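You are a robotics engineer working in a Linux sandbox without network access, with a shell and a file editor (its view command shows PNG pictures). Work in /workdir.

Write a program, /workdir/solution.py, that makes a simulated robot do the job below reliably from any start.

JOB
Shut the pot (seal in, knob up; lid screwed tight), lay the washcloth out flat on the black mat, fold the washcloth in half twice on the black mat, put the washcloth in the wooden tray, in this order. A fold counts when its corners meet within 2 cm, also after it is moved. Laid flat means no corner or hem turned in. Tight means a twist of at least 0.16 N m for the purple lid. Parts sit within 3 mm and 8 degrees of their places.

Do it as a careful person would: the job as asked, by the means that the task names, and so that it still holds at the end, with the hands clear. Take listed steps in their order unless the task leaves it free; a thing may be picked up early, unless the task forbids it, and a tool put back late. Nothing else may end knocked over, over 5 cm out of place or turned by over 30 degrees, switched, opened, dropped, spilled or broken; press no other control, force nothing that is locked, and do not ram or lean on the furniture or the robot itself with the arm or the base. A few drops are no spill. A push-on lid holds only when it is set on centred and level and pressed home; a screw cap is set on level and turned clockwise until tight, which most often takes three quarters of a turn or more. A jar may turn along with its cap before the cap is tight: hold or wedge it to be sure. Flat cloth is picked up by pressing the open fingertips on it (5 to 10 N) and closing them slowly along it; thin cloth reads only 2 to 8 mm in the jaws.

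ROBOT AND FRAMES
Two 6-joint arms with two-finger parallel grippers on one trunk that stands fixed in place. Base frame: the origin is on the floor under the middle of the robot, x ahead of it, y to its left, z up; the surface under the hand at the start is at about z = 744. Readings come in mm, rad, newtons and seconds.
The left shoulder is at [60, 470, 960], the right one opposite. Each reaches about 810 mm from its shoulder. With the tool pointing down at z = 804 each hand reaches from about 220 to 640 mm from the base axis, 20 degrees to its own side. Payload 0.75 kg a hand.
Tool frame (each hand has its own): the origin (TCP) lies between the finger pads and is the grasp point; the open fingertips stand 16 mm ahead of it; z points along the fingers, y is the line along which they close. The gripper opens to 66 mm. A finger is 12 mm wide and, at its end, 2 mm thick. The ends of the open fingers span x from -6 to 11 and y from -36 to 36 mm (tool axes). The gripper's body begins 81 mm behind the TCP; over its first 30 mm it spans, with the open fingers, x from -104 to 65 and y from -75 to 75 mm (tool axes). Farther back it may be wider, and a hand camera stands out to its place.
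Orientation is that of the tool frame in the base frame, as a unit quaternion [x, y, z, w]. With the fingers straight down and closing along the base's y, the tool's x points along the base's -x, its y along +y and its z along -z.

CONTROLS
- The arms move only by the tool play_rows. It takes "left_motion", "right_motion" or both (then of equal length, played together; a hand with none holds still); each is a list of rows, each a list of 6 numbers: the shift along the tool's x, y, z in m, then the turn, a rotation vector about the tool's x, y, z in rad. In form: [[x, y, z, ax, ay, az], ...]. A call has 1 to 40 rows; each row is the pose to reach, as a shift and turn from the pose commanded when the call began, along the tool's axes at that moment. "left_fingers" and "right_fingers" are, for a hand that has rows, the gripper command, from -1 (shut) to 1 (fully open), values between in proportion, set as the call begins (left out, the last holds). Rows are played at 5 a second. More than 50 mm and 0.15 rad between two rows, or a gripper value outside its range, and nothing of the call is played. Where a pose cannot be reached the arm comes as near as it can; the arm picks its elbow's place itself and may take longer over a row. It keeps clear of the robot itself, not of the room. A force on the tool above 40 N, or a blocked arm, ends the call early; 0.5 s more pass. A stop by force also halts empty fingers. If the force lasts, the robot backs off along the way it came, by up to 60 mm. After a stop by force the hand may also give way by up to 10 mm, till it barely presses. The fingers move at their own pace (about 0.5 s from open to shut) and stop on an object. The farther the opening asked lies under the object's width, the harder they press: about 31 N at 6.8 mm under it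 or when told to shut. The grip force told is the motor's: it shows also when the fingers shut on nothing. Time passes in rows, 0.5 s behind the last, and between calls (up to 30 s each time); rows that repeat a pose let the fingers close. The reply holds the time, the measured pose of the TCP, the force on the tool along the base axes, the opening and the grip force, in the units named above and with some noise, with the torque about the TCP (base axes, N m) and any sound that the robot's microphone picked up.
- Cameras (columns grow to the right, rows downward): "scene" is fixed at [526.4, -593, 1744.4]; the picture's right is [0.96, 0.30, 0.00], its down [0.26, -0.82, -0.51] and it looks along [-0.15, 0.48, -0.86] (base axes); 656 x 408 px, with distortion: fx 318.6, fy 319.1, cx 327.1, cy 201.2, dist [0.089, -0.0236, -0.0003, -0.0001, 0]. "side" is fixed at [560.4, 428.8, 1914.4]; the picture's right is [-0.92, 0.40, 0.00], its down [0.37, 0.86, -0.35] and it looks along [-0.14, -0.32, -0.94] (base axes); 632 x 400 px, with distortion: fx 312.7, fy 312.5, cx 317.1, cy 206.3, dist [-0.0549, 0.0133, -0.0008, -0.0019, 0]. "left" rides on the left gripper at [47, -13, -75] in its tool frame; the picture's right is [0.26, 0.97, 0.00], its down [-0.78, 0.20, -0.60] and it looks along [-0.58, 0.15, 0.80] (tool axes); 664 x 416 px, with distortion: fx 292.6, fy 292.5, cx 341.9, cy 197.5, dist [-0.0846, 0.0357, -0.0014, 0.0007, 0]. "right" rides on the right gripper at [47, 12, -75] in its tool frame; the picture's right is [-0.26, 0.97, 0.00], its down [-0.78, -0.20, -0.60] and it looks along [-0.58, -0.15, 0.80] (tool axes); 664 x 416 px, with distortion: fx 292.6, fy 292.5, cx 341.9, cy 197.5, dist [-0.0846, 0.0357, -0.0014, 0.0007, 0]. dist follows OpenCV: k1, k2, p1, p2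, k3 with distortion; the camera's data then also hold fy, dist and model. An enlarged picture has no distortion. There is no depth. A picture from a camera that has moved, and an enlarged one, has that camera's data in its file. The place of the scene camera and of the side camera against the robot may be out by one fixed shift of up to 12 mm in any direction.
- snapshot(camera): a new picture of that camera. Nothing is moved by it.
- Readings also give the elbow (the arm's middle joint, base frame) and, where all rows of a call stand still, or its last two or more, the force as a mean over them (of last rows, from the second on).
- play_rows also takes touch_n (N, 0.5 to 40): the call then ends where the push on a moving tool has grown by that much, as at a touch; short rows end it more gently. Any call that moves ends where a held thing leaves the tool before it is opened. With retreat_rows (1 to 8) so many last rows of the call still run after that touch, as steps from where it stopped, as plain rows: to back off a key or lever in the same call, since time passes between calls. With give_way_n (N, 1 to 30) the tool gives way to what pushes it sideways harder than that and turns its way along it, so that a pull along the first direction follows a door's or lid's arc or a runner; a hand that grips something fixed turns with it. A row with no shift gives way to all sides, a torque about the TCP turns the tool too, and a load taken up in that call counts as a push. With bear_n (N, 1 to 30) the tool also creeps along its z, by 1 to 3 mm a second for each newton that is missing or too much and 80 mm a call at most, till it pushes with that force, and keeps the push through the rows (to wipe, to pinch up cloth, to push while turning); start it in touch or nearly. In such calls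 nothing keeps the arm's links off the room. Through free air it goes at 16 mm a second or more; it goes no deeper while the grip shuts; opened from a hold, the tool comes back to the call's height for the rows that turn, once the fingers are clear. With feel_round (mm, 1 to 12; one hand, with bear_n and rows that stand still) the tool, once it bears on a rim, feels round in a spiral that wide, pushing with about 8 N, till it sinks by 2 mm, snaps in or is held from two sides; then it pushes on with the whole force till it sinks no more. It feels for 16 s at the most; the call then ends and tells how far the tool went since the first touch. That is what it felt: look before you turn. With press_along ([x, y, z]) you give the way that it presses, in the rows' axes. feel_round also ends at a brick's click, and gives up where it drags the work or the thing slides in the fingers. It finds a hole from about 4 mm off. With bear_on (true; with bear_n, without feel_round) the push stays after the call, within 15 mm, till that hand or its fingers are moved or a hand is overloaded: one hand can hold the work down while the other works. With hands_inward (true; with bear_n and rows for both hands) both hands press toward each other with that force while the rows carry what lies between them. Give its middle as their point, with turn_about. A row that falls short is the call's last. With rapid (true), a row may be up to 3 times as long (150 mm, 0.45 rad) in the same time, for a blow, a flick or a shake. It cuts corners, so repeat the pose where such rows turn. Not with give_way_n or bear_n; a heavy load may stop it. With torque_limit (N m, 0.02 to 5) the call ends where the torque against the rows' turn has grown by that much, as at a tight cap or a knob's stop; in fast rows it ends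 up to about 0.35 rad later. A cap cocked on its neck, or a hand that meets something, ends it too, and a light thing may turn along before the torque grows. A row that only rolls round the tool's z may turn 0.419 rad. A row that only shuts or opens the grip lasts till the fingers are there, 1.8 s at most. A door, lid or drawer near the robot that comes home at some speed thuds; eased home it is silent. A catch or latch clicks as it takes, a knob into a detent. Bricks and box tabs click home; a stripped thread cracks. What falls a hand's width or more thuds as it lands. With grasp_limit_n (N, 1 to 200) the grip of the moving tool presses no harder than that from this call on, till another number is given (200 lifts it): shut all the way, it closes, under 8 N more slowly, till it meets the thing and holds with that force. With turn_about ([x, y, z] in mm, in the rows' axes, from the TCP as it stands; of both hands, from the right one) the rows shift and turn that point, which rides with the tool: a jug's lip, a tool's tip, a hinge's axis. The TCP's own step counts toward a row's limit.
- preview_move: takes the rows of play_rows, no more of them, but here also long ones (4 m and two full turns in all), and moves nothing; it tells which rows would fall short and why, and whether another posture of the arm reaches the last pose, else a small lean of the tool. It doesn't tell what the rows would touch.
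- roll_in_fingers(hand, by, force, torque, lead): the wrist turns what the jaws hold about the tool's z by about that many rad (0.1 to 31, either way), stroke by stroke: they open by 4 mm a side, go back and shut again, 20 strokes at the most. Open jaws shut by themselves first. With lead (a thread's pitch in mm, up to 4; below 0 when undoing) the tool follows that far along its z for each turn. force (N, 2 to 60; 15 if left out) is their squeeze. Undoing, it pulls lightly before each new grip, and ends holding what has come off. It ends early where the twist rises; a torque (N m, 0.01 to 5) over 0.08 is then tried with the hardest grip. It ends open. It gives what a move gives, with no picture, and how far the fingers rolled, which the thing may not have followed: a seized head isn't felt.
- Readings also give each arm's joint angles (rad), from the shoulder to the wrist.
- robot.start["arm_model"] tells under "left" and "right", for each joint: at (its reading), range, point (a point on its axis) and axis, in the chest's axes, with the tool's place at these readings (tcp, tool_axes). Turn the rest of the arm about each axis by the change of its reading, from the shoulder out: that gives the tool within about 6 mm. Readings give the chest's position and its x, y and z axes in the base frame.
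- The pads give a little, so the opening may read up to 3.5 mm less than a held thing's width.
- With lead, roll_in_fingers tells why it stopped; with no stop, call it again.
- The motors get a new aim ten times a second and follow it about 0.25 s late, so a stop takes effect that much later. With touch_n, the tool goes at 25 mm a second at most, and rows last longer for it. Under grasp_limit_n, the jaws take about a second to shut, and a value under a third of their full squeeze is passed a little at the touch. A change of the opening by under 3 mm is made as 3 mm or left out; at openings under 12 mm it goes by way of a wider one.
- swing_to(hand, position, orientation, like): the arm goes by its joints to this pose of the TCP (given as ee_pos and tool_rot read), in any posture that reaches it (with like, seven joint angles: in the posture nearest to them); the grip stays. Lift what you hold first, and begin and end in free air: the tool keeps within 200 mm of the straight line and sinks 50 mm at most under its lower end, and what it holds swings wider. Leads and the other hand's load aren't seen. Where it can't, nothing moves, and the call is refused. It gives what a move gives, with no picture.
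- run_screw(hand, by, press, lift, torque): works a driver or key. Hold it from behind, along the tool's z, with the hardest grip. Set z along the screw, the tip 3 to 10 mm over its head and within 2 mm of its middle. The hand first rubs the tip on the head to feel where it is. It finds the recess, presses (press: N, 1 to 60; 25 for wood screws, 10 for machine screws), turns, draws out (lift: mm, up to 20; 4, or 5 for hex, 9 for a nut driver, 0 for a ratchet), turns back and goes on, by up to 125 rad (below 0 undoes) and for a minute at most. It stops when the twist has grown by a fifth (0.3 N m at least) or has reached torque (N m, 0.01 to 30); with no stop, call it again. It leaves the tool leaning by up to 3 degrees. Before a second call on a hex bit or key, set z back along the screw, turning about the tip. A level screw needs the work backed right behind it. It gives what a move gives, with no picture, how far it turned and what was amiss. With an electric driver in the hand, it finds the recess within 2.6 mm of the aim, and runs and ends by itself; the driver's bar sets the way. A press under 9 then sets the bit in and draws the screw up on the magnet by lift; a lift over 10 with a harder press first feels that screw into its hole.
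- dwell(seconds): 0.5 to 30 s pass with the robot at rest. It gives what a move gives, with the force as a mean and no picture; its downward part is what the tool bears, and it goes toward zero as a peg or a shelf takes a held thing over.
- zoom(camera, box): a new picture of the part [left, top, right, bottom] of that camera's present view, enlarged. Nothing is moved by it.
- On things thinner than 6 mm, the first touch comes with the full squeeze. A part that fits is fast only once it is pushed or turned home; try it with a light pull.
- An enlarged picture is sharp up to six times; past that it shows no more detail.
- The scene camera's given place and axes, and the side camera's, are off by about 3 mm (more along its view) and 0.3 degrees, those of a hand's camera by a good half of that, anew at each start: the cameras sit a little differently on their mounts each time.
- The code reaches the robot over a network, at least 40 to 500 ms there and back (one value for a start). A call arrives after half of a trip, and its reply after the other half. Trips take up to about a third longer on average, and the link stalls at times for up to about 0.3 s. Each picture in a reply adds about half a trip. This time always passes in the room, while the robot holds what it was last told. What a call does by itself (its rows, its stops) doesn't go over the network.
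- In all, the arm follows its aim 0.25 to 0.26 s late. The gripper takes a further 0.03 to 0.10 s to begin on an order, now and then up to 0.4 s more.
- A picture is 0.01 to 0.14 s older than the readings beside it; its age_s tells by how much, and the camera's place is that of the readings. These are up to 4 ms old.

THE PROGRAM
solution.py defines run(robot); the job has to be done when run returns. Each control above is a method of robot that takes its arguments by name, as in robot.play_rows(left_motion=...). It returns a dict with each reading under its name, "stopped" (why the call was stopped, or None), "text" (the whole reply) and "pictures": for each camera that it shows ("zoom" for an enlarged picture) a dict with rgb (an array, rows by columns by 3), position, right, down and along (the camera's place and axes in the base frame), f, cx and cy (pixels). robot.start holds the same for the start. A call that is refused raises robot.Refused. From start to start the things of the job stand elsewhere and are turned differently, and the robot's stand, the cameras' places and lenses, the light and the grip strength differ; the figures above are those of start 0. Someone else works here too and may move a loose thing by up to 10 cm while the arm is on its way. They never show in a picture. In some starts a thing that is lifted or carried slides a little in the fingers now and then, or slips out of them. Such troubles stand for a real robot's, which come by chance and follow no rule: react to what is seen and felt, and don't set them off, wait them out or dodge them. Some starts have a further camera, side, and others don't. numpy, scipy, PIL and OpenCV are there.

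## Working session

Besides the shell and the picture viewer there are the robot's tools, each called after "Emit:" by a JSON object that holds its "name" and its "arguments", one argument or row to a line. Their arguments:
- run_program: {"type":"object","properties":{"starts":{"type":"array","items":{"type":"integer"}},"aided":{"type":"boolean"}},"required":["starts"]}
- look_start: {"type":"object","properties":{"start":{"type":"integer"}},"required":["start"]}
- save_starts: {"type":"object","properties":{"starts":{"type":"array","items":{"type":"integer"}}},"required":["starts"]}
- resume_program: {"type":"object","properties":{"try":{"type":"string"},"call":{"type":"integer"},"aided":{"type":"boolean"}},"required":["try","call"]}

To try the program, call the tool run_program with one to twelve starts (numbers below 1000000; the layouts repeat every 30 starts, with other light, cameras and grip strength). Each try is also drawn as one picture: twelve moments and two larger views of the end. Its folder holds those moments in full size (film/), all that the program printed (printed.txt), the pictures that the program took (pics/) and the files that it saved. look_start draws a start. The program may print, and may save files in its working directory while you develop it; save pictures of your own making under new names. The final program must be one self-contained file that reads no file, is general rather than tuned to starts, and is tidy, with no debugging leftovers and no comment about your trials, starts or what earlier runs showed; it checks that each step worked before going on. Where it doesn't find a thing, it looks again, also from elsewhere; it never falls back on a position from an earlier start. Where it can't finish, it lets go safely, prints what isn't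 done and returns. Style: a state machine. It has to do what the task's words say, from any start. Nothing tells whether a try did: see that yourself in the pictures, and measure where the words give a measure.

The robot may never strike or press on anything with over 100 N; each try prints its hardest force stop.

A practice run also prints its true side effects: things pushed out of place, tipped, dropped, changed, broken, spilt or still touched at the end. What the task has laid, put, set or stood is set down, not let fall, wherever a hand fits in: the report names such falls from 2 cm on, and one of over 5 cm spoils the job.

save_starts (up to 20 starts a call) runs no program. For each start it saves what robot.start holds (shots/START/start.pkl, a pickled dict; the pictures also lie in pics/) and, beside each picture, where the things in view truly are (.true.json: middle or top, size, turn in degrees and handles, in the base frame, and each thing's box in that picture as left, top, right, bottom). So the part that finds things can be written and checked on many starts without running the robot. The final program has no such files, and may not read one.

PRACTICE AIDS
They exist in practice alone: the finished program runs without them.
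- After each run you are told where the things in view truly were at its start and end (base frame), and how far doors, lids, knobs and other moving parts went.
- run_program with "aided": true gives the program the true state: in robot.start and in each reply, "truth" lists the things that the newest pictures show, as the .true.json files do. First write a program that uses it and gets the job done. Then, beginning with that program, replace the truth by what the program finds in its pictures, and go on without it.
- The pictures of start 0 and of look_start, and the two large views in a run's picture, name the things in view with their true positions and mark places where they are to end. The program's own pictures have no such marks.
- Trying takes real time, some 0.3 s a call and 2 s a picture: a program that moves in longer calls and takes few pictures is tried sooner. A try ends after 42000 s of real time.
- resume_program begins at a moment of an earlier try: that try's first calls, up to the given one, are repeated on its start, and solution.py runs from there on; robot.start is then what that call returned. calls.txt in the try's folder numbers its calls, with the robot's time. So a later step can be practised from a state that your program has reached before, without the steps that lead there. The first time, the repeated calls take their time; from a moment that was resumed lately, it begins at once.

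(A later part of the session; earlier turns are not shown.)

```bash
cd /workdir && sed -n 70,100p runs/252_start1001/calls.txt | cut -c1-260; python3 -c "
from PIL import Image
import os
d='runs/252_start1001/pics/'
ims=[Image.open(d+n).convert('RGB').resize((420,420)) for n in ['074_zoom.png','077_zoom.png','083_zoom.png','084_zoom.png','094_zoom.png','096_zoom.png']]
W=Image.new('RGB',(1260,840))
for i,im in enumerate(ims): W.paste(im,((i%3)*420,(i//3)*420))
W.save('viz/a.png')
"; cat src/30_arm.py
```

```text
70 93.3 s zoom
71 95.8 s play_rows
72 97.0 s play_rows
73 98.3 s play_rows
74 99.7 s play_rows
75 101.2 s play_rows
76 102.7 s play_rows
77 104.1 s play_rows
78 104.2 s zoom
79 108.4 s play_rows
80 108.5 s zoom
81 112.0 s play_rows
82 112.1 s snapshot
83 114.1 s play_rows
84 114.3 s snapshot
85 117.5 s play_rows
86 117.7 s snapshot
87 121.1 s play_rows
88 121.2 s snapshot
89 124.0 s play_rows
90 124.2 s snapshot
91 126.8 s play_rows
92 126.9 s snapshot
93 129.9 s play_rows
94 130.1 s snapshot
95 133.3 s play_rows
96 133.5 s snapshot
97 136.9 s play_rows
98 137.1 s snapshot
99 138.9 s play_rows
100 139.9 s play_rows
class Arm:
    """One arm: its geometry, its calibration and the play that friction gives its joints."""

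    PLAY = np.array([1.2, 10.5, 6.5, 0.8, 3.2, 2.4]) / 1000
    STIFFNESS = np.array([72, 265, 227, 47, 78, 12]) * 1000.0
    # Joint offsets, sag, shoulder shift, link lengths, and the camera mount's turn and shift.
    SPREAD = np.r_[0.02, 0.015, 0.015, 0.06, 0.06, 0.08, [0.008] * 3, 10, 10, 5, 2.5, 2.5, [0.005] * 3, [1.5] * 3]
    # How far the wrist may be from the shoulder and the elbow behind it, and how far a low hand must be ahead of it.
    STRETCH, ELBOW_ROOM, TRUNK_ROOM = 575.0, 100.0, 188.0
    BODY = np.array([[x, y, z] for x, y in ((-104, -35), (-104, 35), (65, -40), (65, 40), (0, -75), (0, 75))
                     for z in (-81, -140)], float)

    def __init__(self, name, start):
        model = start["arm_model"][name]
        points = np.array(model["point"], float)
        self.name = name
        self.side = 1.0 if name == LEFT else -1.0
        self.shoulder = np.array(start["chest position"]) + points[1]
        self.upper, self.fore = length(points[3] - points[1]), length(points[5] - points[3])
        self.hand = length(model["tcp"] - points[5])
        self.calibration = np.zeros(len(self.SPREAD))
        self.lag = np.zeros(6)
        self.strain = np.zeros(6)
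        self.fingers = None
        self.walls = np.full(2, np.inf)
        self.read(start)
        self.mount = self.reading.inverse() @ Picture(start["pictures"][name]).pose

    def read(self, reply):
        rotation = Rotation.from_quat(reply[self.name + "_tool_rot"]).as_matrix()
        self.reading = Pose(reply[self.name + "_ee_pos"], rotation)
        self.opening = reply[self.name + "_opening"]
        self.force = np.array(reply.get(self.name + "_mean force", reply[self.name + "_force"]))
        self.moment = np.array(reply[self.name + "_moment"])  # DEV

    @property
    def pose(self):
        return self.true_pose(self.reading)

    def wrist(self, pose):
        return pose.p - self.hand * pose.R[:, 2]

    def joints(self, pose):
        """The six joint axes, and a point on each, with the tool at this pose."""
        wrist = self.wrist(pose)
        span = wrist - self.shoulder
        pitch = unit([-span[1], span[0], 0.0])
        distance = min(length(span), self.upper + self.fore - 1)
        bend = np.arccos((self.upper ** 2 + distance ** 2 - self.fore ** 2) / (2 * self.upper * distance))
        elbow = self.shoulder + self.upper * turn(-bend * pitch) @ unit(span)
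        forearm = unit(wrist - elbow)
        axes = np.array([UP, pitch, pitch, forearm, unit(np.cross(forearm, pose.R[:, 2])), pose.R[:, 2]])
        return axes, np.array([self.shoulder, self.shoulder, elbow, wrist, wrist, wrist])

    def jacobian(self, pose):
        axes, points = self.joints(pose)
        return np.hstack([axes, np.cross(axes, pose.p - points)]).T

    def true_pose(self, reading, calibration=None, joints=None):
        x = self.calibration if calibration is None else calibration
        axes, points = joints or self.joints(reading)
        load = (points[3] + reading.p) / 2
        levers = (np.cross(load - points, -UP) * axes).sum(axis=1) / 400
        angles = x[:6] + np.array([0, x[6], x[7], x[8], x[8], 0]) * levers
        p, R = reading.p, reading.R
        for axis, point, angle in zip(axes[::-1], points[::-1], angles[::-1]):
            joint = turn(axis * angle)
            p, R = point + joint @ (p - point), joint @ R
        return Pose(p + x[9:12] + x[12] * unit(points[2] - points[1]) + x[13] * axes[3], R)

    def reading_for(self, pose, rounds=3):
        reading = pose
        for _ in range(rounds):
            reading = reading @ self.true_pose(reading).inverse() @ pose
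        return reading

    def true_mount(self, calibration=None):
        x = self.calibration if calibration is None else calibration
        return self.mount.twisted(x[14:20])

    def place_picture(self, picture):
        """Gives a picture from this hand its calibrated pose."""
        if not hasattr(picture, "reading"):
            picture.reading = picture.pose @ self.mount.inverse()
        picture.tool = self.true_pose(picture.reading)
        picture.pose = picture.tool @ self.true_mount()

    def calibrate(self, pictures, mat, reaches):
        """Fits the calibration to the mat's edges; returns how many edge points agree."""
        joints = [self.joints(picture.reading) for picture in pictures]
        for reach in reaches:
            matches = [mat.match_edge(picture, reach) for picture in pictures]

            def misses(x):
                mount = self.true_mount(x)
                return np.concatenate([match.misses(self.true_pose(match.picture.reading, x, j) @ mount)
                                       for match, j in zip(matches, joints)])

            self.calibration = robust_fit(misses, self.SPREAD, self.calibration, max(1.5, reach / 8), rounds=3)
            for picture in pictures:
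                self.place_picture(picture)
        errors = np.abs(misses(self.calibration))
        log("calibrate", self.name, len(errors), (errors < 1.5).sum(), np.median(errors).round(2), np.degrees(self.calibration[:9]), self.calibration[9:14], np.degrees(self.calibration[14:17]), self.calibration[17:])  # DEV
        return int((errors < 1.5).sum())

    def reaches(self, pose, stretch=STRETCH):
        body = pose.p + self.BODY @ pose.R.T
        if (length(self.wrist(pose) - self.shoulder) > stretch + 40
                or (body[:, :2] > self.walls - 8).any() or body[:, 2].min() < MAT_Z + 15):
            return False
        reading = self.reading_for(pose, 1)
        if reading.p[2] < MAT_Z + 140 and reading.p[0] - 120 * reading.R[0, 2] < self.shoulder[0] + self.TRUNK_ROOM:
            return False
        axes, points = self.joints(reading)
        elbow, span = points[2:4] - self.shoulder
        roll = np.arccos(np.clip(axes[4] @ reading.R[:, 1], -1, 1))
        bend, in_plane = np.arccos(axes[3] @ axes[5]), axes[4] @ axes[1]
        return (length(span) < stretch and length(span[:2]) > 120
                and elbow[2] > 0.185 * self.upper and elbow[:2] @ unit(span[:2]) > -self.ELBOW_ROOM
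                and (0.17 if in_plane > 0.85 else 0.3) < bend < 2.05 and roll < 2.8 and in_plane > 0.3)

    def balls(self):
        """Centres and radii of balls that fill the arm as it stands."""
        pose = self.pose
        points = self.joints(pose)[1]
        chain = [(points[1], 70), (points[2], 65), (points[3], 60), (pose.p - 120 * pose.R[:, 2], 105),
                 (pose.p - 45 * pose.R[:, 2], 55), (pose.tip, 8 + self.opening / 2)]
        return [(a + (b - a) * t, r + (s - r) * t)
                for (a, r), (b, s) in zip(chain, chain[1:]) for t in np.linspace(0, 1, 8)]

    def azimuth(self, point):
        return bearing(np.asarray(point)[:2] - self.shoulder[:2])

    def roll(self, pose):
        """The hand's yaw, were it not leaning, from the arm's own heading."""
        upright = turn(tilt_of(pose.R) * unit(np.cross(pose.R[:, 2], -UP))) @ pose.R
        return wrap(bearing(-upright[:, 0]) - self.azimuth(pose.p))

    def pushing(self, pose, force):
        """The pose to aim at for the soft joints to push with this force at the fingertips of pose."""
        jacobian = self.jacobian(pose)
        torques = jacobian.T @ np.r_[np.cross(pose.tip - pose.p, force), force]
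        return pose.twisted(jacobian @ (torques / self.STIFFNESS))

    @property
    def aim(self):
        """Where the hand would be if it touched nothing."""
        return self.true_pose(self.reading.twisted(self.strain))

    @property
    def command(self):
        """What the motors were last told, as a reading."""
        free = self.reading.twisted(self.strain)
        return free.twisted(self.jacobian(free) @ self.lag)

    def rows(self, poses):
        """Rows that lead through these poses, with each joint's play taken up, and the play that is left."""
        previous, command = self.reading.twisted(self.strain), self.command
        lag, rows = self.lag, [np.zeros(6)]
        for pose in poses:
            reading = self.reading_for(pose)
            jacobian = self.jacobian(reading)
            change = np.linalg.lstsq(jacobian, previous.twist_to(reading), rcond=None)[0]
            lag = np.clip(lag + change * self.PLAY / 0.0006, -self.PLAY, self.PLAY)
            row = command.inverse() @ reading.twisted(jacobian @ lag)
            spin = rotation_vector(row.R)
            spin += 2 * np.pi * unit(spin) * np.round((rows[-1][3:] - spin) @ unit(spin) / (2 * np.pi))
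            step = np.r_[row.p / 1000, spin] - rows[-1]
            rows.append(rows[-1] + step / max(1, length(step[:3]) / 0.049, length(step[3:]) / 0.147))
            previous = reading
        return np.round(rows[1:], 5).tolist(), lag


class Rig:
    """The robot: calibrated moves and pictures."""

    def __init__(self, robot):
        self.robot = robot
        self.left, self.right = Arm(LEFT, robot.start), Arm(RIGHT, robot.start)
        self.arms = (self.left, self.right)
        self.first = {name: Picture(data) for name, data in robot.start["pictures"].items()}
        self.fixed = {name: picture.pose for name, picture in self.first.items() if name not in (LEFT, RIGHT)}
        self.reply = robot.start

    def call(self, control, **arguments):
        try:
            self.reply = getattr(self.robot, control)(**arguments)
        except self.robot.Refused as refusal:
            raise Trouble(f"{control} was refused: {refusal}") from refusal
        note_reply(control, arguments, self.reply)  # DEV
        if LEFT + "_ee_pos" in self.reply:
            for arm in self.arms:
                arm.read(self.reply)
        return self.reply

    def play(self, paths, openings=None, touching=False, **options):
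        """Plays a pose a row for each arm in paths; returns why it stopped early, if it did."""
        count = max(len(path) for path in paths.values())
        for first in range(0, count, 40):
            arguments, lags, ends = dict(options), {}, {}
            for arm, path in paths.items():
                poses = (path + path[-1:] * (count - len(path)))[first:first + 40]
                arguments[arm.name + "_motion"], lags[arm] = arm.rows(poses)
                ends[arm] = arm.reading_for(poses[-1])
                if openings and arm in openings:
                    arguments[arm.name + "_fingers"] = float(np.clip(2 * openings[arm] / FULL_OPENING - 1, -1, 1))
            reply = self.call("play_rows", **arguments)
            stopped = reply["stopped"] or next((key for key in reply if "out of reach" in key), None)
            for arm in paths:
                note_lag(arm, lags[arm], ends[arm], paths[arm], touching or stopped)  # DEV
                if not stopped:
                    arm.lag, arm.strain = lags[arm], touching * arm.reading.twist_to(ends[arm])
                elif "row's line" in stopped:
                    arm.lag = lags[arm]
                else:
                    arm.lag, arm.strain = np.zeros(6), np.zeros(6)
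            if stopped:
                return stopped
        return None

    def move(self, goals, speed=170.0, rest=0, **options):
        """Leads each arm in straight legs through its goal or list of goals, all in step."""
        legs = {arm: [arm.aim] + (goal if isinstance(goal, list) else [goal]) for arm, goal in goals.items()}
        count = max(len(stops) for stops in legs.values())
        paths = {arm: [] for arm in goals}
        for k in range(1, count):
            starts = {arm: stops[min(k - 1, len(stops) - 1)] for arm, stops in legs.items()}
            twists = {arm: starts[arm].twist_to(stops[min(k, len(stops) - 1)]) for arm, stops in legs.items()}
            rows = max(max(length(t[3:]) / (speed / 5), length(t[:3]) / 0.12) for t in twists.values())
            rows = max(1, int(np.ceil(rows)))
            for arm in goals:
                paths[arm] += [starts[arm].twisted(twists[arm] * i / rows) for i in range(1, rows + 1)]
        return self.play({arm: path + path[-1:] * rest for arm, path in paths.items()}, **options)

    def settle(self, arm, pose, tolerance=1.2, **options):
        """Moves the hand to pose and corrects what it falls short by."""
        for _ in range(3):
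            stopped = self.move({arm: pose}, rest=2, **options)
            log("   settle", arm.pose.twist_to(pose)[3:], np.degrees(arm.pose.twist_to(pose)[:3]))  # DEV
            if stopped or length(arm.pose.p - pose.p) < tolerance:
                break
        return stopped

    def press(self, arm, pose, force):
        """Touches what the hand meets at about pose and presses straight down on it, till about that force is read."""
        stopped = self.move({arm: arm.pushing(pose, -2 * UP)}, speed=25, rest=2, touching=True)
        log("   press touch", arm.force, pose.twist_to(arm.pose)[3:])  # DEV
        pose, asked = pose.shifted((arm.pose.p[2] - pose.p[2]) * UP), 0.4 * force
        for _ in range(6):
            if stopped or force - arm.force[2] < 2.0:
                break
            stopped = self.move({arm: arm.pushing(pose, -asked * UP)}, speed=40, rest=2, touching=True)
            log("   press", asked, arm.force, pose.twist_to(arm.pose)[3:])  # DEV
            asked += 0.55 * (force - arm.force[2])
        return stopped

    def ease(self, arms):
        """Takes the push off without moving the hands."""
        motions = {}
        for arm in arms:
            row = arm.command.inverse() @ arm.reading
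            whole = np.r_[row.p / 1000, rotation_vector(row.R)]
            motions[arm.name + "_motion"] = [(whole * share).tolist() for share in (0.25, 0.5, 0.75, 1.0)]
            arm.lag, arm.strain = np.zeros(6), np.zeros(6)
        self.call("play_rows", **motions)

    def shut(self, arms, force=200, rows=3):
        """Shuts the fingers where they stand."""
        aims = {arm: arm.reading.twisted(arm.strain) for arm in arms}
        self.still(arms, rows, {arm: 0 for arm in arms}, grasp_limit_n=force)
        for arm in arms:
            arm.strain = arm.reading.twist_to(aims[arm])

    def still(self, arms, rows=1, openings=None, **options):
        """Rows that stand still, to work the fingers or to bear on something."""
        for arm in arms:
            options[arm.name + "_motion"] = [[0.0] * 6] * rows
            if openings and arm in openings:
                options[arm.name + "_fingers"] = float(np.clip(2 * openings[arm] / FULL_OPENING - 1, -1, 1))
        return self.call("play_rows", **options)["stopped"]

    def look(self, camera, box=None):
        """A picture, enlarged if a box is given, with its calibrated pose."""
        if box is None:
            data = self.call("snapshot", camera=camera)["pictures"][camera]
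        else:
            data = self.call("zoom", camera=camera, box=[int(round(v)) for v in box])["pictures"]["zoom"]
        picture = Picture(data, self.first[camera].table_colour)
        if camera in self.fixed:
            picture.pose = self.fixed[camera]
        else:
            getattr(self, camera).place_picture(picture)
        self.mark_hidden(camera, picture)
        note_picture(camera, picture)  # DEV
        return picture

    def mark_hidden(self, camera, picture):
        """Marks the pixels in which the robot itself shows."""
        picture.hidden = np.zeros(picture.rgb.shape[:2], np.float32)
        for arm in self.arms:
            if arm.name != camera:
                for centre, radius in arm.balls():
                    sight = centre - picture.pose.p
                    depth = sight @ picture.pose.R[:, 2]
                    if depth > radius:
                        pixel = picture.project(centre).astype(int).tolist()
                        size = picture.focal[0] * radius / depth * min(length(sight) / depth, 1.3)
                        cv2.circle(picture.hidden, pixel, int(size), 1.0, -1)
            elif arm.fingers is not None and arm.opening > FULL_OPENING / 2:
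                pixels = np.indices(picture.size).T
                whole = self.first[camera].project(picture.pose.p + picture.rays(pixels), picture.pose)
                picture.hidden = np.fmax(picture.hidden, picture.sample(whole, arm.fingers))

    def look_at(self, camera, points):
        """The part of a camera's view that holds these points, enlarged."""
        first = self.first[camera]
        if camera in self.fixed:
            pose = self.fixed[camera]
        else:
            pose = getattr(self, camera).pose @ getattr(self, camera).true_mount()
        pixels = np.clip(first.project(points, pose), 0, first.size)
        low, high = pixels.min(axis=0), pixels.max(axis=0)
        if (high - low).min() < 12:
            return self.look(camera)
        return self.look(camera, np.r_[low, high])
```

View /workdir/viz/a.png

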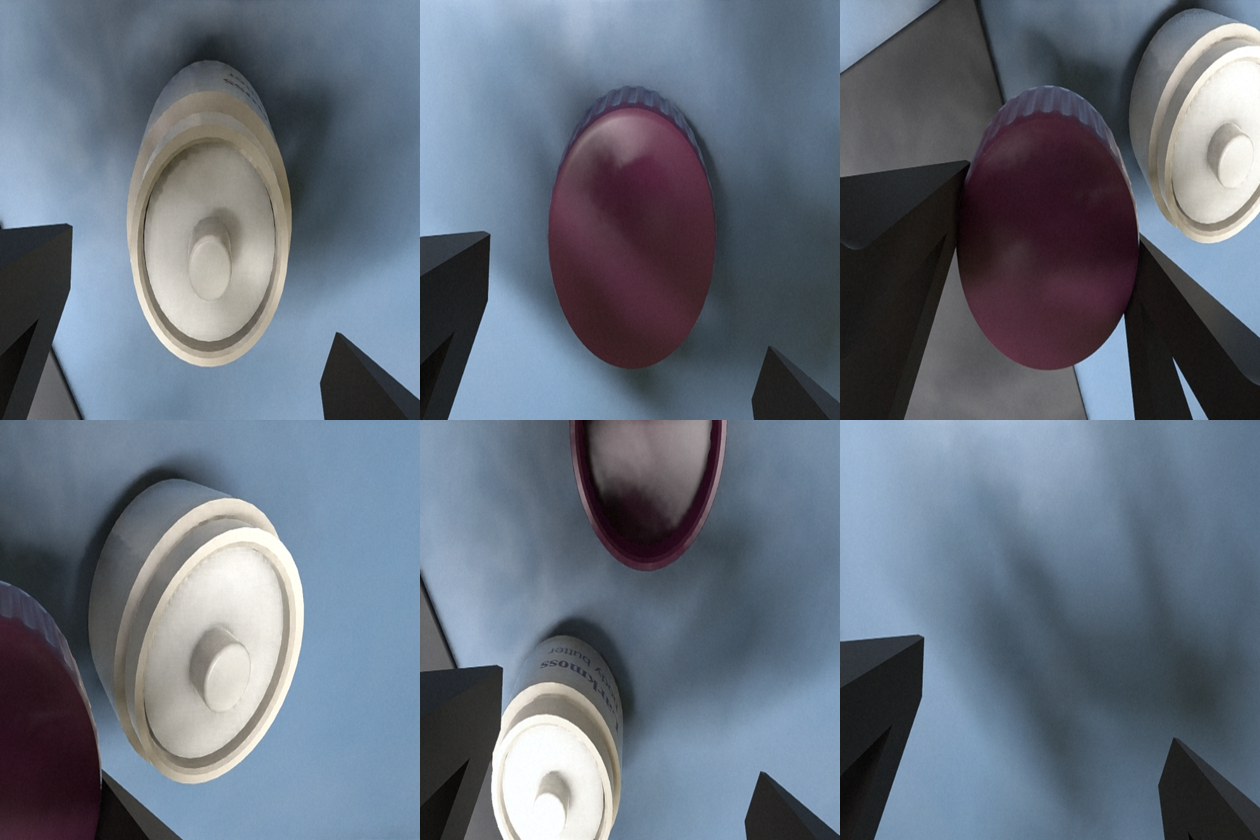

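```bash
cd /workdir && cp solution.py final_252.py && cat > solution.py <<'E'
def run(robot):
    s = robot.start
    print(s["text"][:900])
    r = robot.snapshot(camera="left")
    for t in r.get("truth", []):
        print(t)
    r = robot.snapshot(camera="scene")
E
cat src/50_rounds.py; cat src/dev.py | head -220
```

```text
def edge_field(picture, blur):
    """Each edge's direction as a doubled angle, of length 1 along the edge's ridge."""
    colour = cv2.GaussianBlur(picture.colour, (0, 0), blur)
    gx, gy = (cv2.Sobel(colour, -1, *order) / 8 for order in ((1, 0), (0, 1)))
    strength = cv2.dilate((gx * gx + gy * gy).sum(axis=2), disc(1.5 * blur + 1)) + (0.02 / (blur + 0.8)) ** 2
    return np.dstack([(gx * gx - gy * gy).sum(axis=2), (2 * gx * gy).sum(axis=2)]) / strength[..., None]


class Round:
    """A round thing, known by the colour of its face and by level circles (radius, height over its foot)."""

    RING = at_height(heading(np.linspace(0, 2 * np.pi, 60, endpoint=False)).T, 0.0)

    def __init__(self, name, circles, face_height, has_colour):
        self.name, self.circles, self.face_height, self.has_colour = name, circles, face_height, has_colour
        self.radius, self.height = circles[0]

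    def box(self, foot, margin):
        return np.concatenate([foot + self.RING * (self.radius + margin) + z * UP for z in (0, self.height)])

    def fit(self, picture, foot, reach, step, rise=0.0):
        """The foot within reach, and within rise in height, at which the circles lie best on edges; and how well."""
        sight = foot + self.height * UP - picture.pose.p
        field = edge_field(picture, max(0.6, 0.8 * step * picture.focal[0] / length(sight)))
        shifts = np.arange(-reach, reach + 0.01, step)
        x, y, z = np.meshgrid(shifts, shifts, np.arange(-rise, rise + 0.01, 2 * step))
        feet = foot + np.column_stack([x.ravel(), y.ravel(), 0 * z.ravel()]) + z.reshape(-1, 1) * sight / sight[2]
        score = -0.01 * np.abs(z.ravel())
        for radius, height in self.circles:
            circle = radius * self.RING + height * UP
            pixels = picture.project(foot + circle)
            nx, ny = across(unit(np.roll(pixels, 1, axis=0) - np.roll(pixels, -1, axis=0))).T
            found = np.nan_to_num(picture.sample(picture.project(feet[:, None] + circle), field))
            agreement = found[..., 0] * (nx * nx - ny * ny) + found[..., 1] * 2 * nx * ny
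            score += agreement.mean(axis=1) / len(self.circles)
        return feet[np.argmax(score)], float(score.max())

    def coloured(self, picture, foot, has_colour=None):
        """The share of the face that has the thing's colour, or another."""
        face = foot + self.face_height * UP + np.array([9, 12, 15])[:, None, None] * self.RING
        return float((has_colour or self.has_colour)(picture.sample(picture.project(face))).mean())

    def measure(self, picture, foot, reach=14.0, rise=0.0, held=False):
        """The foot's exact place in a close picture; None if the thing is not near there."""
        foot = self.fit(picture, foot, reach, 1.0, rise)[0]
        foot, score = self.fit(picture, foot, 1.5, 0.25, 2.0)
        log("measure", self.name, foot, round(score, 2), round(self.coloured(picture, foot), 2))  # DEV
        dump_round(self, picture, foot)  # DEV
        if held:
            return foot if score > 0.22 else None
        return foot if score > 0.4 and score + self.coloured(picture, foot) > 0.9 else None

    def spot(self, picture, plan, least, elsewhere):
        """The foot's place in a picture from afar, but for those ruled out; None if nothing fits at least so well."""
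        face = self.has_colour(plan.draw(picture, TABLE_Z + self.face_height)).astype(np.float32)
        inner, outer = (cv2.blur(face, (int(size / plan.step),) * 2) for size in (28, 90))
        likeness = inner - outer
        best, best_score = None, least
        for _ in range(16):
            cell = np.unravel_index(np.argmax(likeness), likeness.shape)
            if likeness[cell] < 0.25:
                break
            likeness[np.linalg.norm(plan.xy - plan.xy[cell], axis=2) < 35] = 0
            foot = self.fit(picture, at_height(plan.xy[cell], TABLE_Z), 15.0, 1.5)[0]
            foot, score = self.fit(picture, foot, 1.5, 0.5)
            _DEV.setdefault('spots', []).append((foot, score, self.coloured(picture, foot)))  # DEV
            if (score > best_score and self.coloured(picture, foot) > 0.6
                    and all(length(foot - place) > 25 for place in elsewhere)):
                best, best_score = foot, score
        return best


def is_white(colour):
    return (np.abs(colour[..., 0] + 0.42) < 0.21) & (np.abs(colour[..., 1]) < 0.12) & (colour[..., 2] > -0.75)


def is_purple(colour):
    return colour[..., 1] < -0.17


def is_butter(colour):
    return (np.abs(colour[..., 0] + 0.9) < 0.27) & (np.abs(colour[..., 1] - 0.08) < 0.12)


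SEAL = Round("seal", ((20.6, 2.0),), 2.0, is_white)
LID = Round("lid", ((26.9, 21.0),), 21.0, is_purple)
POT = Round("pot", ((24.3, 52.0), (21.0, 50.5)), 43.0, lambda colour: is_white(colour) | is_butter(colour))
CAPPED_POT = Round("capped pot", ((26.9, 66.0),), 66.0, is_purple)


import pickle, time, io, traceback, gzip  # DEV
np.set_printoptions(precision=1, suppress=True, linewidth=220)  # DEV
_DEV = dict(calls=0, t=0.0, truth={}, f=None, quiet=False, t0=time.time())  # DEV
TRUTH = _DEV['truth']  # DEV
def log(*a):  # DEV
    if _DEV['quiet']: print(*a); return  # DEV
    if _DEV['f'] is None: _DEV['f'] = open('log.txt', 'w')  # DEV
    a = [round(float(x), 2) if isinstance(x, (float, np.floating)) else x for x in a]  # DEV
    print('[%d %.0fs]' % (_DEV['calls'], _DEV['t']), *a, file=_DEV['f'], flush=True)  # DEV
def note_reply(control, args, r):  # DEV
    _DEV['reply'] = r; _DEV['calls'] += 1; _DEV['t'] = r.get('time', _DEV['t'])  # DEV
    for t in r.get('truth') or []: TRUTH[t['name']] = t  # DEV
    if r.get('stopped'): log('   stopped:', r['stopped'])  # DEV
    extra = {k: v for k, v in r.items() if not (k in ('stopped', 'text', 'time', 'truth', 'pictures', 'taken', 'arm_model', 'stops so far') or k.startswith(('left_', 'right_', 'chest')) or 'joints allow' in k or 'of its own' in k)}  # DEV
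    if extra: log('   told:', extra)  # DEV
def note_picture(camera, p):  # DEV
    d = {k: v for k, v in vars(p).items() if k not in ('rgb', 'colour', 'hidden')}  # DEV
    d = {k: (v.p, v.R) if isinstance(v, Pose) else v for k, v in d.items()}  # DEV
    p.number = _DEV['calls']  # DEV
    _DEV.setdefault('pics', {})[_DEV['calls']] = dict(d, camera=camera, truth=dict(TRUTH), rgb=cv2.imencode('.jpg', p.rgb, [cv2.IMWRITE_JPEG_QUALITY, 93])[1] if _DEV.get('keep') else None, hidden=cv2.imencode('.png', (p.hidden > .5).astype(np.uint8))[1] if _DEV.get('keep') else None)  # DEV
def keep(name, value):  # DEV
    pickle.dump(value, open(name + '.pkl', 'wb'))  # DEV
def dump(name, rgb):  # DEV
    if not _DEV['quiet']: cv2.imwrite('d%03d_%s.jpg' % (_DEV['calls'], name), np.nan_to_num(rgb).astype(np.uint8)[..., ::-1])  # DEV
def finish_dev():  # DEV
    keep('pics', _DEV.get('pics', {})); keep('lags', _DEV.get('lags', [])); log('real seconds', time.time() - _DEV['t0'])  # DEV
def checkpoint(name, thing):  # DEV
    import copyreg  # DEV
    class P(pickle.Pickler):  # DEV
        def persistent_id(self, o):  # DEV
            if o is _DEV.get('robot'): return 'robot'  # DEV
            if isinstance(o, type) and globals().get(o.__name__) is o and o.__module__ == Pose.__module__: return o.__name__  # DEV
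    f = gzip.open('ck_%s.pkl' % name, 'wb', 1); P(f).dump((thing, _DEV['calls'], dict(TRUTH))); f.close(); log('checkpoint', name)  # DEV
def restore(path):  # DEV
    class U(pickle.Unpickler):  # DEV
        def persistent_load(self, i): return _DEV.get('robot') if i == 'robot' else globals()[i]  # DEV
    thing, _DEV['calls'], t = U(gzip.open(path, 'rb')).load(); TRUTH.update(t)  # DEV
    return thing  # DEV
def dump_view(v, pictures, seen, z):  # DEV
    plan = v.plan; ims = [np.nan_to_num(plan.draw(p, z, p.rgb.astype(np.float32))) * (0.4 + 0.6 * s[..., None]) for p, s in zip(pictures, seen)]  # DEV
    ims = [np.ascontiguousarray(i.astype(np.uint8)) for i in ims]  # DEV
    if v.found:  # DEV
        for im in ims:  # DEV
            cv2.polylines(im, [plan.cell(v.outline).round().astype(np.int32)], True, (255, 0, 0), 1)  # DEV
            for c in v.corners + v.true_corners:  # DEV
                q = plan.cell(c.place).astype(int).tolist(); cv2.circle(im, q, 4, (0, 255, 0) if c.score > .45 else (255, 0, 255), 1)  # DEV
                cv2.putText(im, '%.1f' % c.score, (q[0] + 5, q[1]), 0, .35, (255, 255, 255))  # DEV
        x = plan.cell(v.outline); a = np.maximum(x.min(0).astype(int) - 30, 0); b = x.max(0).astype(int) + 30  # DEV
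        ims = [i[a[1]:b[1], a[0]:b[0]] for i in ims]  # DEV
        log('view area %.2f' % (v.area / 90000), [(c.place.round().astype(int).tolist(), int(np.degrees(c.angle)), round(float(c.score), 1), c.hems) for c in v.true_corners])  # DEV
    v.image = np.hstack(ims); dump('view', v.image)  # DEV
def dump_round(part, picture, foot):  # DEV
    im = picture.rgb.copy()  # DEV
    for r, h in part.circles:  # DEV
        for q in picture.project(foot + r * part.RING + h * UP)[::2]: cv2.circle(im, tuple(q.round().astype(int).tolist()), 1, (0, 255, 0), -1)  # DEV
    _DEV['round'] = im; dump(part.name.replace(' ', '_'), im)  # DEV
def note_lag(arm, lag, end, path, bad):  # DEV
    e = np.linalg.lstsq(arm.jacobian(arm.reading), arm.reading.twist_to(end), rcond=None)[0]  # DEV
    _DEV.setdefault('lags', []).append(dict(n=_DEV['calls'], arm=arm.name, old=arm.lag, new=lag, e=e, rows=len(path), rest=sum(p is path[-1] for p in path) - 1, bad=bool(bad) or bool(arm.strain.any()), p=arm.reading.p, q=_DEV['reply'].get(arm.name + '_joint angles')))  # DEV
PARAMS = {}; F = dict()  # DEV
def fail_once(what):  # DEV
    if what in PARAMS.get('fail_once', ()) and what not in _DEV: _DEV[what] = True; return True  # DEV
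class Halt(Exception): pass  # DEV
def true_corners(rig): return np.array(TRUTH['washcloth']['own_corners']) + rig.off  # DEV
def note_mat(rig, mat): rig.off = np.r_[mat.centre - TRUTH['black mat']['top'][:2], 0] if 'black mat' in TRUTH else np.zeros(3); log('mat', mat.centre, np.degrees(mat.yaw), 'off', rig.off)  # DEV
def corner_error(rig, p):  # DEV
    if 'washcloth' not in TRUTH: return None  # DEV
    d = p - true_corners(rig)[:, :2]; return d[np.argmin(np.linalg.norm(d, axis=1))]  # DEV
def hang_truth(rig, tip):  # DEV
    if 'washcloth' in TRUTH: c = true_corners(rig); return 'true', round(tip[2] - c[:, 2].min()), 'held at', np.sort(np.linalg.norm(c - tip, axis=1)).round()  # DEV
def log_cloth(rig, look=False):  # DEV
    if 'washcloth' not in TRUTH: return  # DEV
    if look: show_hands(rig, 'end', 90)  # DEV
    c = true_corners(rig); t = TRUTH['washcloth']; d = np.linalg.norm(c[:, None] - c, axis=2)  # DEV
    line = ('cloth', (c - [0, 0, MAT_Z]).round(0).astype(int).tolist(), 'open', t['lies_open'], 'top', t['top_z'] - MAT_Z, 'pairs %.0f all %.0f' % (min(max(d[0, 1], d[2, 3]), max(d[0, 3], d[1, 2])), d.max()))  # DEV
    if line != _DEV.get('line'): log(*line)  # DEV
    _DEV['line'] = line  # DEV
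def show_hands(rig, name, half):  # DEV
    if not PARAMS.get('peek'): return  # DEV
    box = np.array([a.pose.tip + [x * half, y * half * .5, z] for a in rig.arms for x in (-1, 1) for y in (-1, 1) for z in (MAT_Z - a.pose.tip[2], 0)])  # DEV
    dump(name, rig.look_at('scene', box).rgb)  # DEV
def peek(rig, arms):  # DEV
    if not PARAMS.get('peek'): return  # DEV
    ims = []  # DEV
    for a in arms:  # DEV
        box = np.array([a.pose.tip + a.pose.R @ [x * 20, y * 32, 0] for x in (-1, 1) for y in (-1, 1)]); ims.append(cv2.resize(rig.look_at(a.name, box).rgb, (332, 208)))  # DEV
    dump('peek', np.hstack(ims)); log_cloth(rig)  # DEV
def rel(rig, what):  # DEV
    if 'washcloth' not in TRUTH or not PARAMS.get('peek'): return  # DEV
    rig.look('scene', [300, 180, 360, 220]); c = true_corners(rig) - [0, 0, MAT_Z]  # DEV
    if not hasattr(rig, 'order') or what == 'flat':  # DEV
        if what != 'flat': return  # DEV
        m = c.mean(0); rig.order = [int(np.argmax((c - m)[:, :2] @ d)) for d in ([1, -1], [-1, -1], [-1, 1], [1, 1])]  # DEV
    c = c[rig.order]; r = lambda v: str(v.round().astype(int).tolist()).replace(' ', ''); d = np.linalg.norm(c[:, None] - c, axis=2)  # DEV
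    if what == 'flat' or d[0, 1] < 80: log('REL', what, *(rig.order if what == 'flat' else ()), 'BR', r(c[0]), 'TR-BR', r(c[1] - c[0]), 'BL', r(c[3]), 'TL-BL', r(c[2] - c[3]), *(('BL-BR', r(c[3] - c[0]), 'ALL %.1f' % d.max(), 'xy %.1f' % np.linalg.norm(c[:, None, :2] - c[:, :2], axis=2).max()) if d.max() < 100 else ()))  # DEV
def shots(rig, name, places, half=45):  # DEV
    if not PARAMS.get('peek'): return  # DEV
    boxes = [np.array([[p[0] + a * half, p[1] + b * half, z] for a in (-1, 1) for b in (-1, 1) for z in (744, 770)]) for p in places]  # DEV
    dump(name, np.hstack([cv2.resize(rig.look_at('scene', box).rgb[:, 120:540], (250, 247)) for box in boxes]))  # DEV
def corner_shots(cloth, cameras, z):  # DEV
    rig = cloth.rig; c = cloth.sheet.far_left; box = at_height(Plan(c.place + 45 * c.inward, 70, 10).xy.reshape(-1, 2), z)  # DEV
    ps = [rig.look_at(camera, box) for camera in cameras]; log('CORNER', [p.number for p in ps], c.place, z)  # DEV
def enter_state(job, state):  # DEV
    log('STATE', state, job.entered[state] + 1)  # DEV
    if state in ('look_into_pot', 'press_seal', 'centre_seal', 'set_lid_on', 'turn_lid') or (state == 'find_cloth' and not job.entered[state]):  # DEV
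        for n in ('body butter pot', 'white seal', 'purple lid'):  # DEV
            if n in TRUTH: t = TRUTH[n]; log('  T', n[-4:], t.get('centre'), 'yaw', t.get('yaw'), 'tilt', t.get('tilt'), t.get('foot_top_z'))  # DEV
    if state in PARAMS.get('halt_at', ()) and _DEV.get('begun') or _DEV['t'] - _DEV['t_first'] > PARAMS.get('halt_time', 1e9): raise Halt(state)  # DEV
    _DEV['begun'] = True  # DEV
    if PARAMS.get('checkpoints') and state not in ('survey', 'look_into_pot', 'press_seal', 'judge_cloth', 'look_into_tray', 'turn_lid'): ck(job, state)  # DEV
def ck(job, state):  # DEV
    r = job.rig.call('dwell', seconds=0.5); name = '%03d_%s' % (_DEV['calls'], state); checkpoint(name, (job, state))  # DEV
    open('ck.idx', 'a').write(repr((name, r['time'], list(r['left_ee_pos']) + list(r['right_ee_pos']))) + '\n')  # DEV
def note_trouble(job, state, trouble):  # DEV
    log('TROUBLE', state, trouble)  # DEV
    if PARAMS.get('peek'): dump('trouble', job.rig.look('scene').rgb); log_cloth(job.rig)  # DEV
    if state in PARAMS.get('halt_trouble', ()): raise Halt(state)  # DEV
def skip_pot(job):  # DEV
    job.cloth = ClothWork(job.rig, job.pot.mat, np.array(TRUTH['body butter pot']['centre']) + job.rig.off); return 'find_cloth'  # DEV
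def variant():  # DEV
    import glob, os  # DEV
    Q = eval(open('/workdir/queue.txt').read())  # DEV
    n = len(set(os.path.basename(d)[:3] for d in glob.glob('/workdir/runs/*') if os.path.basename(d)[:3] >= Q[0] and os.path.exists(d + '/log.txt') and os.path.realpath(d) != os.path.realpath('.')))  # DEV
    log('VAR', n, Q[1 + n]); return Q[1 + n]  # DEV
def dev_run(robot):  # DEV
    import glob, os  # DEV
    _DEV['robot'] = robot; _DEV['keep'] = PARAMS.get('keep', True); s = robot.start; _DEV['t_first'] = s.get('time', 0)  # DEV
    try:  # DEV
        if s.get('time', 0) < 1:  # DEV
            note_reply('start', {}, s); _DEV['calls'] = 0; job, state = Job(robot), 'survey'  # DEV
        else:  # DEV
            here = np.r_[s['left_ee_pos'], s['right_ee_pos']]  # DEV
            found = [(abs(t - s['time']) + np.abs(here - p).max(), os.path.dirname(f) + '/ck_%s.pkl' % n) for f in glob.glob('/workdir/runs/*/ck.idx') for n, t, p in map(eval, open(f))]  # DEV
            job, state = restore(PARAMS.get('ck') or min(found)[1]); _DEV['t'] = s['time']; log('resumed', min(found))  # DEV
            if PARAMS.get('ck'):  # DEV
                for a in job.rig.arms: a.read(s); a.strain = np.zeros(6)  # DEV
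        job.hem_was_taken = getattr(job, 'hem_was_taken', False); job.entered.setdefault('take_hem', 0)  # DEV
        if PARAMS.get('queue'): PARAMS.update(variant())  # DEV
        for k, v in PARAMS.items():  # DEV
            if k in F: F[k] = v  # DEV
            if '.' in k: setattr(globals()[k.split('.')[0]], k.split('.')[1], v)  # DEV
        if 'experiment' in globals(): return experiment(job)  # DEV
        job.run(PARAMS.get('state', state)); log('END steps', job.steps_done)  # DEV
    except Halt as h: log('HALT', h)  # DEV
    except Exception: log(traceback.format_exc()); print('EXC')  # DEV
    finally: finish_dev()  # DEV
```

Emit:
{"name": "resume_program", "arguments": {
  "try": "252_start1001",
  "call": 71,
  "aided": true
}}

```text
start 1001: the program ran to its end; ended at 96 s after 2 calls; force stops 0; side effects: butter lid is still touched; picture: runs/253_start1001/film.png
truly, at the start (base frame, mm): body butter pot middle [298.0, 301.0, 766.0], turned -161.0 degrees; white seal middle [233.0, 428.0, 746.0], turned 97.0 degrees; purple lid middle [333.0, 467.0, 750.0], turned -138.0 degrees; washcloth middle [534.0, 377.0, 756.0], its own corners [[569.0, 379.0, 746.0], [573.0, 287.0, 741.0], [475.0, 414.0, 741.0], [500.0, 529.0, 744.0]], 29% lying open; black mat top [440.0, 0.0, 744.0], turned -90.0 degrees; cloth tray top [498.0, -369.0, 746.0], turned -84.0 degrees; wooden tray middle [498.0, -369.0, 754.0], turned -84.0 degrees
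truly, at the end (base frame, mm): body butter pot middle [297.0, 302.0, 766.0], turned -162.0 degrees; white seal middle [297.0, 302.0, 792.0], turned 80.0 degrees; purple lid middle [297.0, 299.0, 813.0], turned 163.0 degrees; washcloth middle [534.0, 377.0, 756.0], its own corners [[569.0, 379.0, 746.0], [573.0, 287.0, 741.0], [475.0, 414.0, 741.0], [500.0, 529.0, 744.0]], 29% lying open; black mat top [440.0, 0.0, 744.0], turned -90.0 degrees; cloth tray top [498.0, -369.0, 746.0], turned -84.0 degrees; wooden tray middle [498.0, -369.0, 754.0], turned -84.0 degrees
time: 95.8
left_ee_pos: [297.0, 300.0, 824.9]
left_tool_rot: [0.292, 0.956, -0.014, -0.006]
left_force: [1.7, 0.2, 2.9]
left_mean force: [0.37, -1.19, 1.86]
left_moment: [0.09, 0.09, -0.04]
left_opening: 54.0
left_gripper_force: 28.5
left_joint angles: [0.602, 0.12, 0.0, 2.304, 0.045, 0.721, -0.026]
left_elbow: [138.9, 416.0, 1250.9]
right_ee_pos: [288.9, -431.6, 1017.8]
right_tool_rot: [-0.068, 0.997, 0.023, -0.005]
right_force: [0.3, -0.8, 0.1]
right_mean force: [0.24, 0.23, -0.1]
right_moment: [0.0, 0.01, -0.03]
right_opening: 65.9
right_gripper_force: 0.1
right_joint angles: [0.126, -0.407, 0.0, 2.115, 0.047, 1.44, -0.016]
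right_elbow: [-3.2, -478.1, 1258.9]
left joints allow a turn about the tool's z of: [2.967, -2.967]
chest position: [0.0, -0.2, 960.1]
chest axes: [[1.0, 0.0, 0.0], [0.0, 1.0, 0.0], [0.0, 0.0, 1.0]]
{'name': 'body butter pot', 'centre': [297.0, 302.0, 766.0], 'size': [54.0, 54.0, 52.0], 'yaw': -162.0, 'tilt': 0, 'foot_top_z': [740.0, 792.0]}
{'name': 'white seal', 'centre': [297.0, 302.0, 792.0], 'size': [41.0, 41.0, 12.0], 'yaw': 80.0, 'tilt': 0, 'foot_top_z': [786.0, 798.0]}
{'name': 'purple lid', 'centre': [297.0, 299.0, 813.0], 'size': [55.0, 55.0, 21.0], 'yaw': 163.0, 'tilt': 0, 'foot_top_z': [802.0, 824.0]}
{'name': 'washcloth', 'centre': [534.0, 377.0, 756.0], 'corners': [[421.0, 400.0, 744.0], [586.0, 284.0, 744.0], [606.0, 354.0, 748.0], [500.0, 529.0, 744.0]], 'top_z': 792.0, 'own_corners': [[569.0, 379.0, 746.0], [573.0, 287.0, 741.0], [475.0, 414.0, 741.0], [500.0, 529.0, 744.0]], 'lies_open': 0.29}
{'name': 'black mat', 'top': [440.0, 0.0, 744.0], 'size': [430.0, 420.0], 'yaw': -90.0}
{'name': 'cloth tray', 'top': [498.0, -369.0, 746.0], 'size': [216.0, 336.0], 'yaw': -84.0}
{'name': 'wooden tray', 'centre': [498.0, -369.0, 754.0], 'size': [230.0, 350.0, 28.0], 'yaw': -84.0, 'tilt': 0, 'foot_top_z': [740.0, 768.0]}
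```

Emit:
{"name": "resume_program", "arguments": {
  "try": "252_start1001",
  "call": 74,
  "aided": true
}}

```text
start 1001: the program ran to its end; ended at 100 s after 2 calls; force stops 0; side effects: butter lid is still touched; picture: runs/254_start1001/film.png
truly, at the start (base frame, mm): body butter pot middle [298.0, 301.0, 766.0], turned -161.0 degrees; white seal middle [233.0, 428.0, 746.0], turned 97.0 degrees; purple lid middle [333.0, 467.0, 750.0], turned -138.0 degrees; washcloth middle [534.0, 377.0, 756.0], its own corners [[569.0, 379.0, 746.0], [573.0, 287.0, 741.0], [475.0, 414.0, 741.0], [500.0, 529.0, 744.0]], 29% lying open; black mat top [440.0, 0.0, 744.0], turned -90.0 degrees; cloth tray top [498.0, -369.0, 746.0], turned -84.0 degrees; wooden tray middle [498.0, -369.0, 754.0], turned -84.0 degrees
truly, at the end (base frame, mm): body butter pot middle [297.0, 301.0, 766.0], turned -161.0 degrees; purple lid middle [300.0, 300.0, 800.0], turned 163.0 degrees; washcloth middle [534.0, 377.0, 756.0], its own corners [[569.0, 379.0, 746.0], [573.0, 287.0, 741.0], [475.0, 414.0, 741.0], [500.0, 529.0, 744.0]], 29% lying open; black mat top [440.0, 0.0, 744.0], turned -90.0 degrees; cloth tray top [498.0, -369.0, 746.0], turned -84.0 degrees; wooden tray middle [498.0, -369.0, 754.0], turned -84.0 degrees
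time: 99.7
left_ee_pos: [300.3, 301.0, 811.4]
left_tool_rot: [0.29, 0.957, -0.013, -0.007]
left_force: [-1.2, 1.9, 18.0]
left_mean force: [-2.35, 0.64, 15.89]
left_moment: [0.2, 0.09, -0.02]
left_opening: 54.0
left_gripper_force: 28.5
left_joint angles: [0.593, 0.166, 0.0, 2.306, 0.045, 0.675, -0.031]
left_elbow: [149.9, 409.0, 1245.9]
right_ee_pos: [288.9, -431.6, 1017.9]
right_tool_rot: [-0.068, 0.997, 0.023, -0.005]
right_force: [0.3, -0.8, 0.1]
right_mean force: [0.23, 0.23, -0.09]
right_moment: [0.0, 0.01, -0.03]
right_opening: 65.9
right_gripper_force: 0.1
right_joint angles: [0.126, -0.407, 0.0, 2.115, 0.047, 1.44, -0.016]
right_elbow: [-3.2, -478.1, 1258.9]
left joints allow a turn about the tool's z of: [2.967, -2.967]
chest position: [-0.2, -0.3, 960.1]
chest axes: [[1.0, 0.0, 0.0003], [0.0, 1.0, 0.0001], [-0.0003, -0.0001, 1.0]]
{'name': 'body butter pot', 'centre': [297.0, 301.0, 766.0], 'size': [54.0, 54.0, 52.0], 'yaw': -161.0, 'tilt': 0, 'foot_top_z': [740.0, 792.0]}
{'name': 'white seal', 'centre': [297.0, 302.0, 792.0], 'size': [41.0, 41.0, 12.0], 'yaw': 80.0, 'tilt': 0, 'foot_top_z': [786.0, 799.0]}
{'name': 'purple lid', 'centre': [300.0, 300.0, 800.0], 'size': [55.0, 55.0, 21.0], 'yaw': 163.0, 'tilt': 6, 'foot_top_z': [786.0, 814.0]}
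{'name': 'washcloth', 'centre': [534.0, 377.0, 756.0], 'corners': [[421.0, 400.0, 744.0], [586.0, 284.0, 744.0], [606.0, 354.0, 748.0], [500.0, 529.0, 744.0]], 'top_z': 792.0, 'own_corners': [[569.0, 379.0, 746.0], [573.0, 287.0, 741.0], [475.0, 414.0, 741.0], [500.0, 529.0, 744.0]], 'lies_open': 0.29}
{'name': 'black mat', 'top': [440.0, 0.0, 744.0], 'size': [430.0, 420.0], 'yaw': -90.0}
{'name': 'cloth tray', 'top': [498.0, -369.0, 746.0], 'size': [216.0, 336.0], 'yaw': -84.0}
{'name': 'wooden tray', 'centre': [498.0, -369.0, 754.0], 'size': [230.0, 350.0, 28.0], 'yaw': -84.0, 'tilt': 0, 'foot_top_z': [740.0, 768.0]}
```

Emit:
{"name": "resume_program", "arguments": {
  "try": "252_start1001",
  "call": 76,
  "aided": true
}}

```text
start 1001: the program ran to its end; ended at 103 s after 2 calls; force stops 0; side effects: none; picture: runs/255_start1001/film.png
truly, at the start (base frame, mm): body butter pot middle [298.0, 301.0, 766.0], turned -161.0 degrees; white seal middle [233.0, 428.0, 746.0], turned 97.0 degrees; purple lid middle [333.0, 467.0, 750.0], turned -138.0 degrees; washcloth middle [534.0, 377.0, 756.0], its own corners [[569.0, 379.0, 746.0], [573.0, 287.0, 741.0], [475.0, 414.0, 741.0], [500.0, 529.0, 744.0]], 29% lying open; black mat top [440.0, 0.0, 744.0], turned -90.0 degrees; cloth tray top [498.0, -369.0, 746.0], turned -84.0 degrees; wooden tray middle [498.0, -369.0, 754.0], turned -84.0 degrees
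truly, at the end (base frame, mm): body butter pot middle [324.0, 258.0, 766.0], turned -139.0 degrees; white seal middle [323.0, 258.0, 792.0], turned 101.0 degrees; purple lid middle [266.0, 318.0, 752.0], turned -65.0 degrees; washcloth middle [534.0, 377.0, 756.0], its own corners [[569.0, 379.0, 746.0], [573.0, 287.0, 741.0], [475.0, 414.0, 741.0], [500.0, 529.0, 744.0]], 29% lying open; black mat top [440.0, 0.0, 744.0], turned -90.0 degrees; cloth tray top [498.0, -369.0, 746.0], turned -84.0 degrees; wooden tray middle [498.0, -369.0, 754.0], turned -84.0 degrees
time: 102.7
left_ee_pos: [301.6, 300.5, 811.7]
left_tool_rot: [0.291, 0.957, -0.012, -0.004]
left_force: [2.5, 0.1, 1.0]
left_mean force: [1.32, -1.3, -0.05]
left_moment: [0.04, 0.12, 0.01]
left_opening: 65.9
left_gripper_force: 0.1
left_joint angles: [0.593, 0.166, 0.0, 2.304, 0.042, 0.672, -0.028]
left_elbow: [149.9, 409.0, 1245.9]
right_ee_pos: [288.9, -431.6, 1017.9]
right_tool_rot: [-0.068, 0.997, 0.023, -0.005]
right_force: [0.3, -0.9, 0.2]
right_mean force: [0.21, 0.2, -0.07]
right_moment: [0.0, 0.01, -0.03]
right_opening: 65.9
right_gripper_force: 0.1
right_joint angles: [0.126, -0.407, 0.0, 2.115, 0.047, 1.44, -0.016]
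right_elbow: [-3.2, -478.1, 1258.9]
left joints allow a turn about the tool's z of: [2.967, -2.967]
chest position: [0.0, -0.2, 960.1]
chest axes: [[1.0, 0.0, 0.0], [0.0, 1.0, 0.0], [0.0, 0.0, 1.0]]
{'name': 'body butter pot', 'centre': [324.0, 258.0, 766.0], 'size': [54.0, 54.0, 52.0], 'yaw': -139.0, 'tilt': 0, 'foot_top_z': [740.0, 792.0]}
{'name': 'white seal', 'centre': [323.0, 258.0, 792.0], 'size': [41.0, 41.0, 12.0], 'yaw': 101.0, 'tilt': 0, 'foot_top_z': [786.0, 799.0]}
{'name': 'purple lid', 'centre': [273.0, 311.0, 758.0], 'size': [55.0, 55.0, 21.0], 'yaw': -21.0, 'tilt': 165, 'foot_top_z': [739.0, 777.0]}
{'name': 'washcloth', 'centre': [534.0, 377.0, 756.0], 'corners': [[421.0, 400.0, 744.0], [586.0, 284.0, 744.0], [606.0, 354.0, 748.0], [500.0, 529.0, 744.0]], 'top_z': 792.0, 'own_corners': [[569.0, 379.0, 746.0], [573.0, 287.0, 741.0], [475.0, 414.0, 741.0], [500.0, 529.0, 744.0]], 'lies_open': 0.29}
{'name': 'black mat', 'top': [440.0, 0.0, 744.0], 'size': [430.0, 420.0], 'yaw': -90.0}
{'name': 'cloth tray', 'top': [498.0, -369.0, 746.0], 'size': [216.0, 336.0], 'yaw': -84.0}
{'name': 'wooden tray', 'centre': [498.0, -369.0, 754.0], 'size': [230.0, 350.0, 28.0], 'yaw': -84.0, 'tilt': 0, 'foot_top_z': [740.0, 768.0]}
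```

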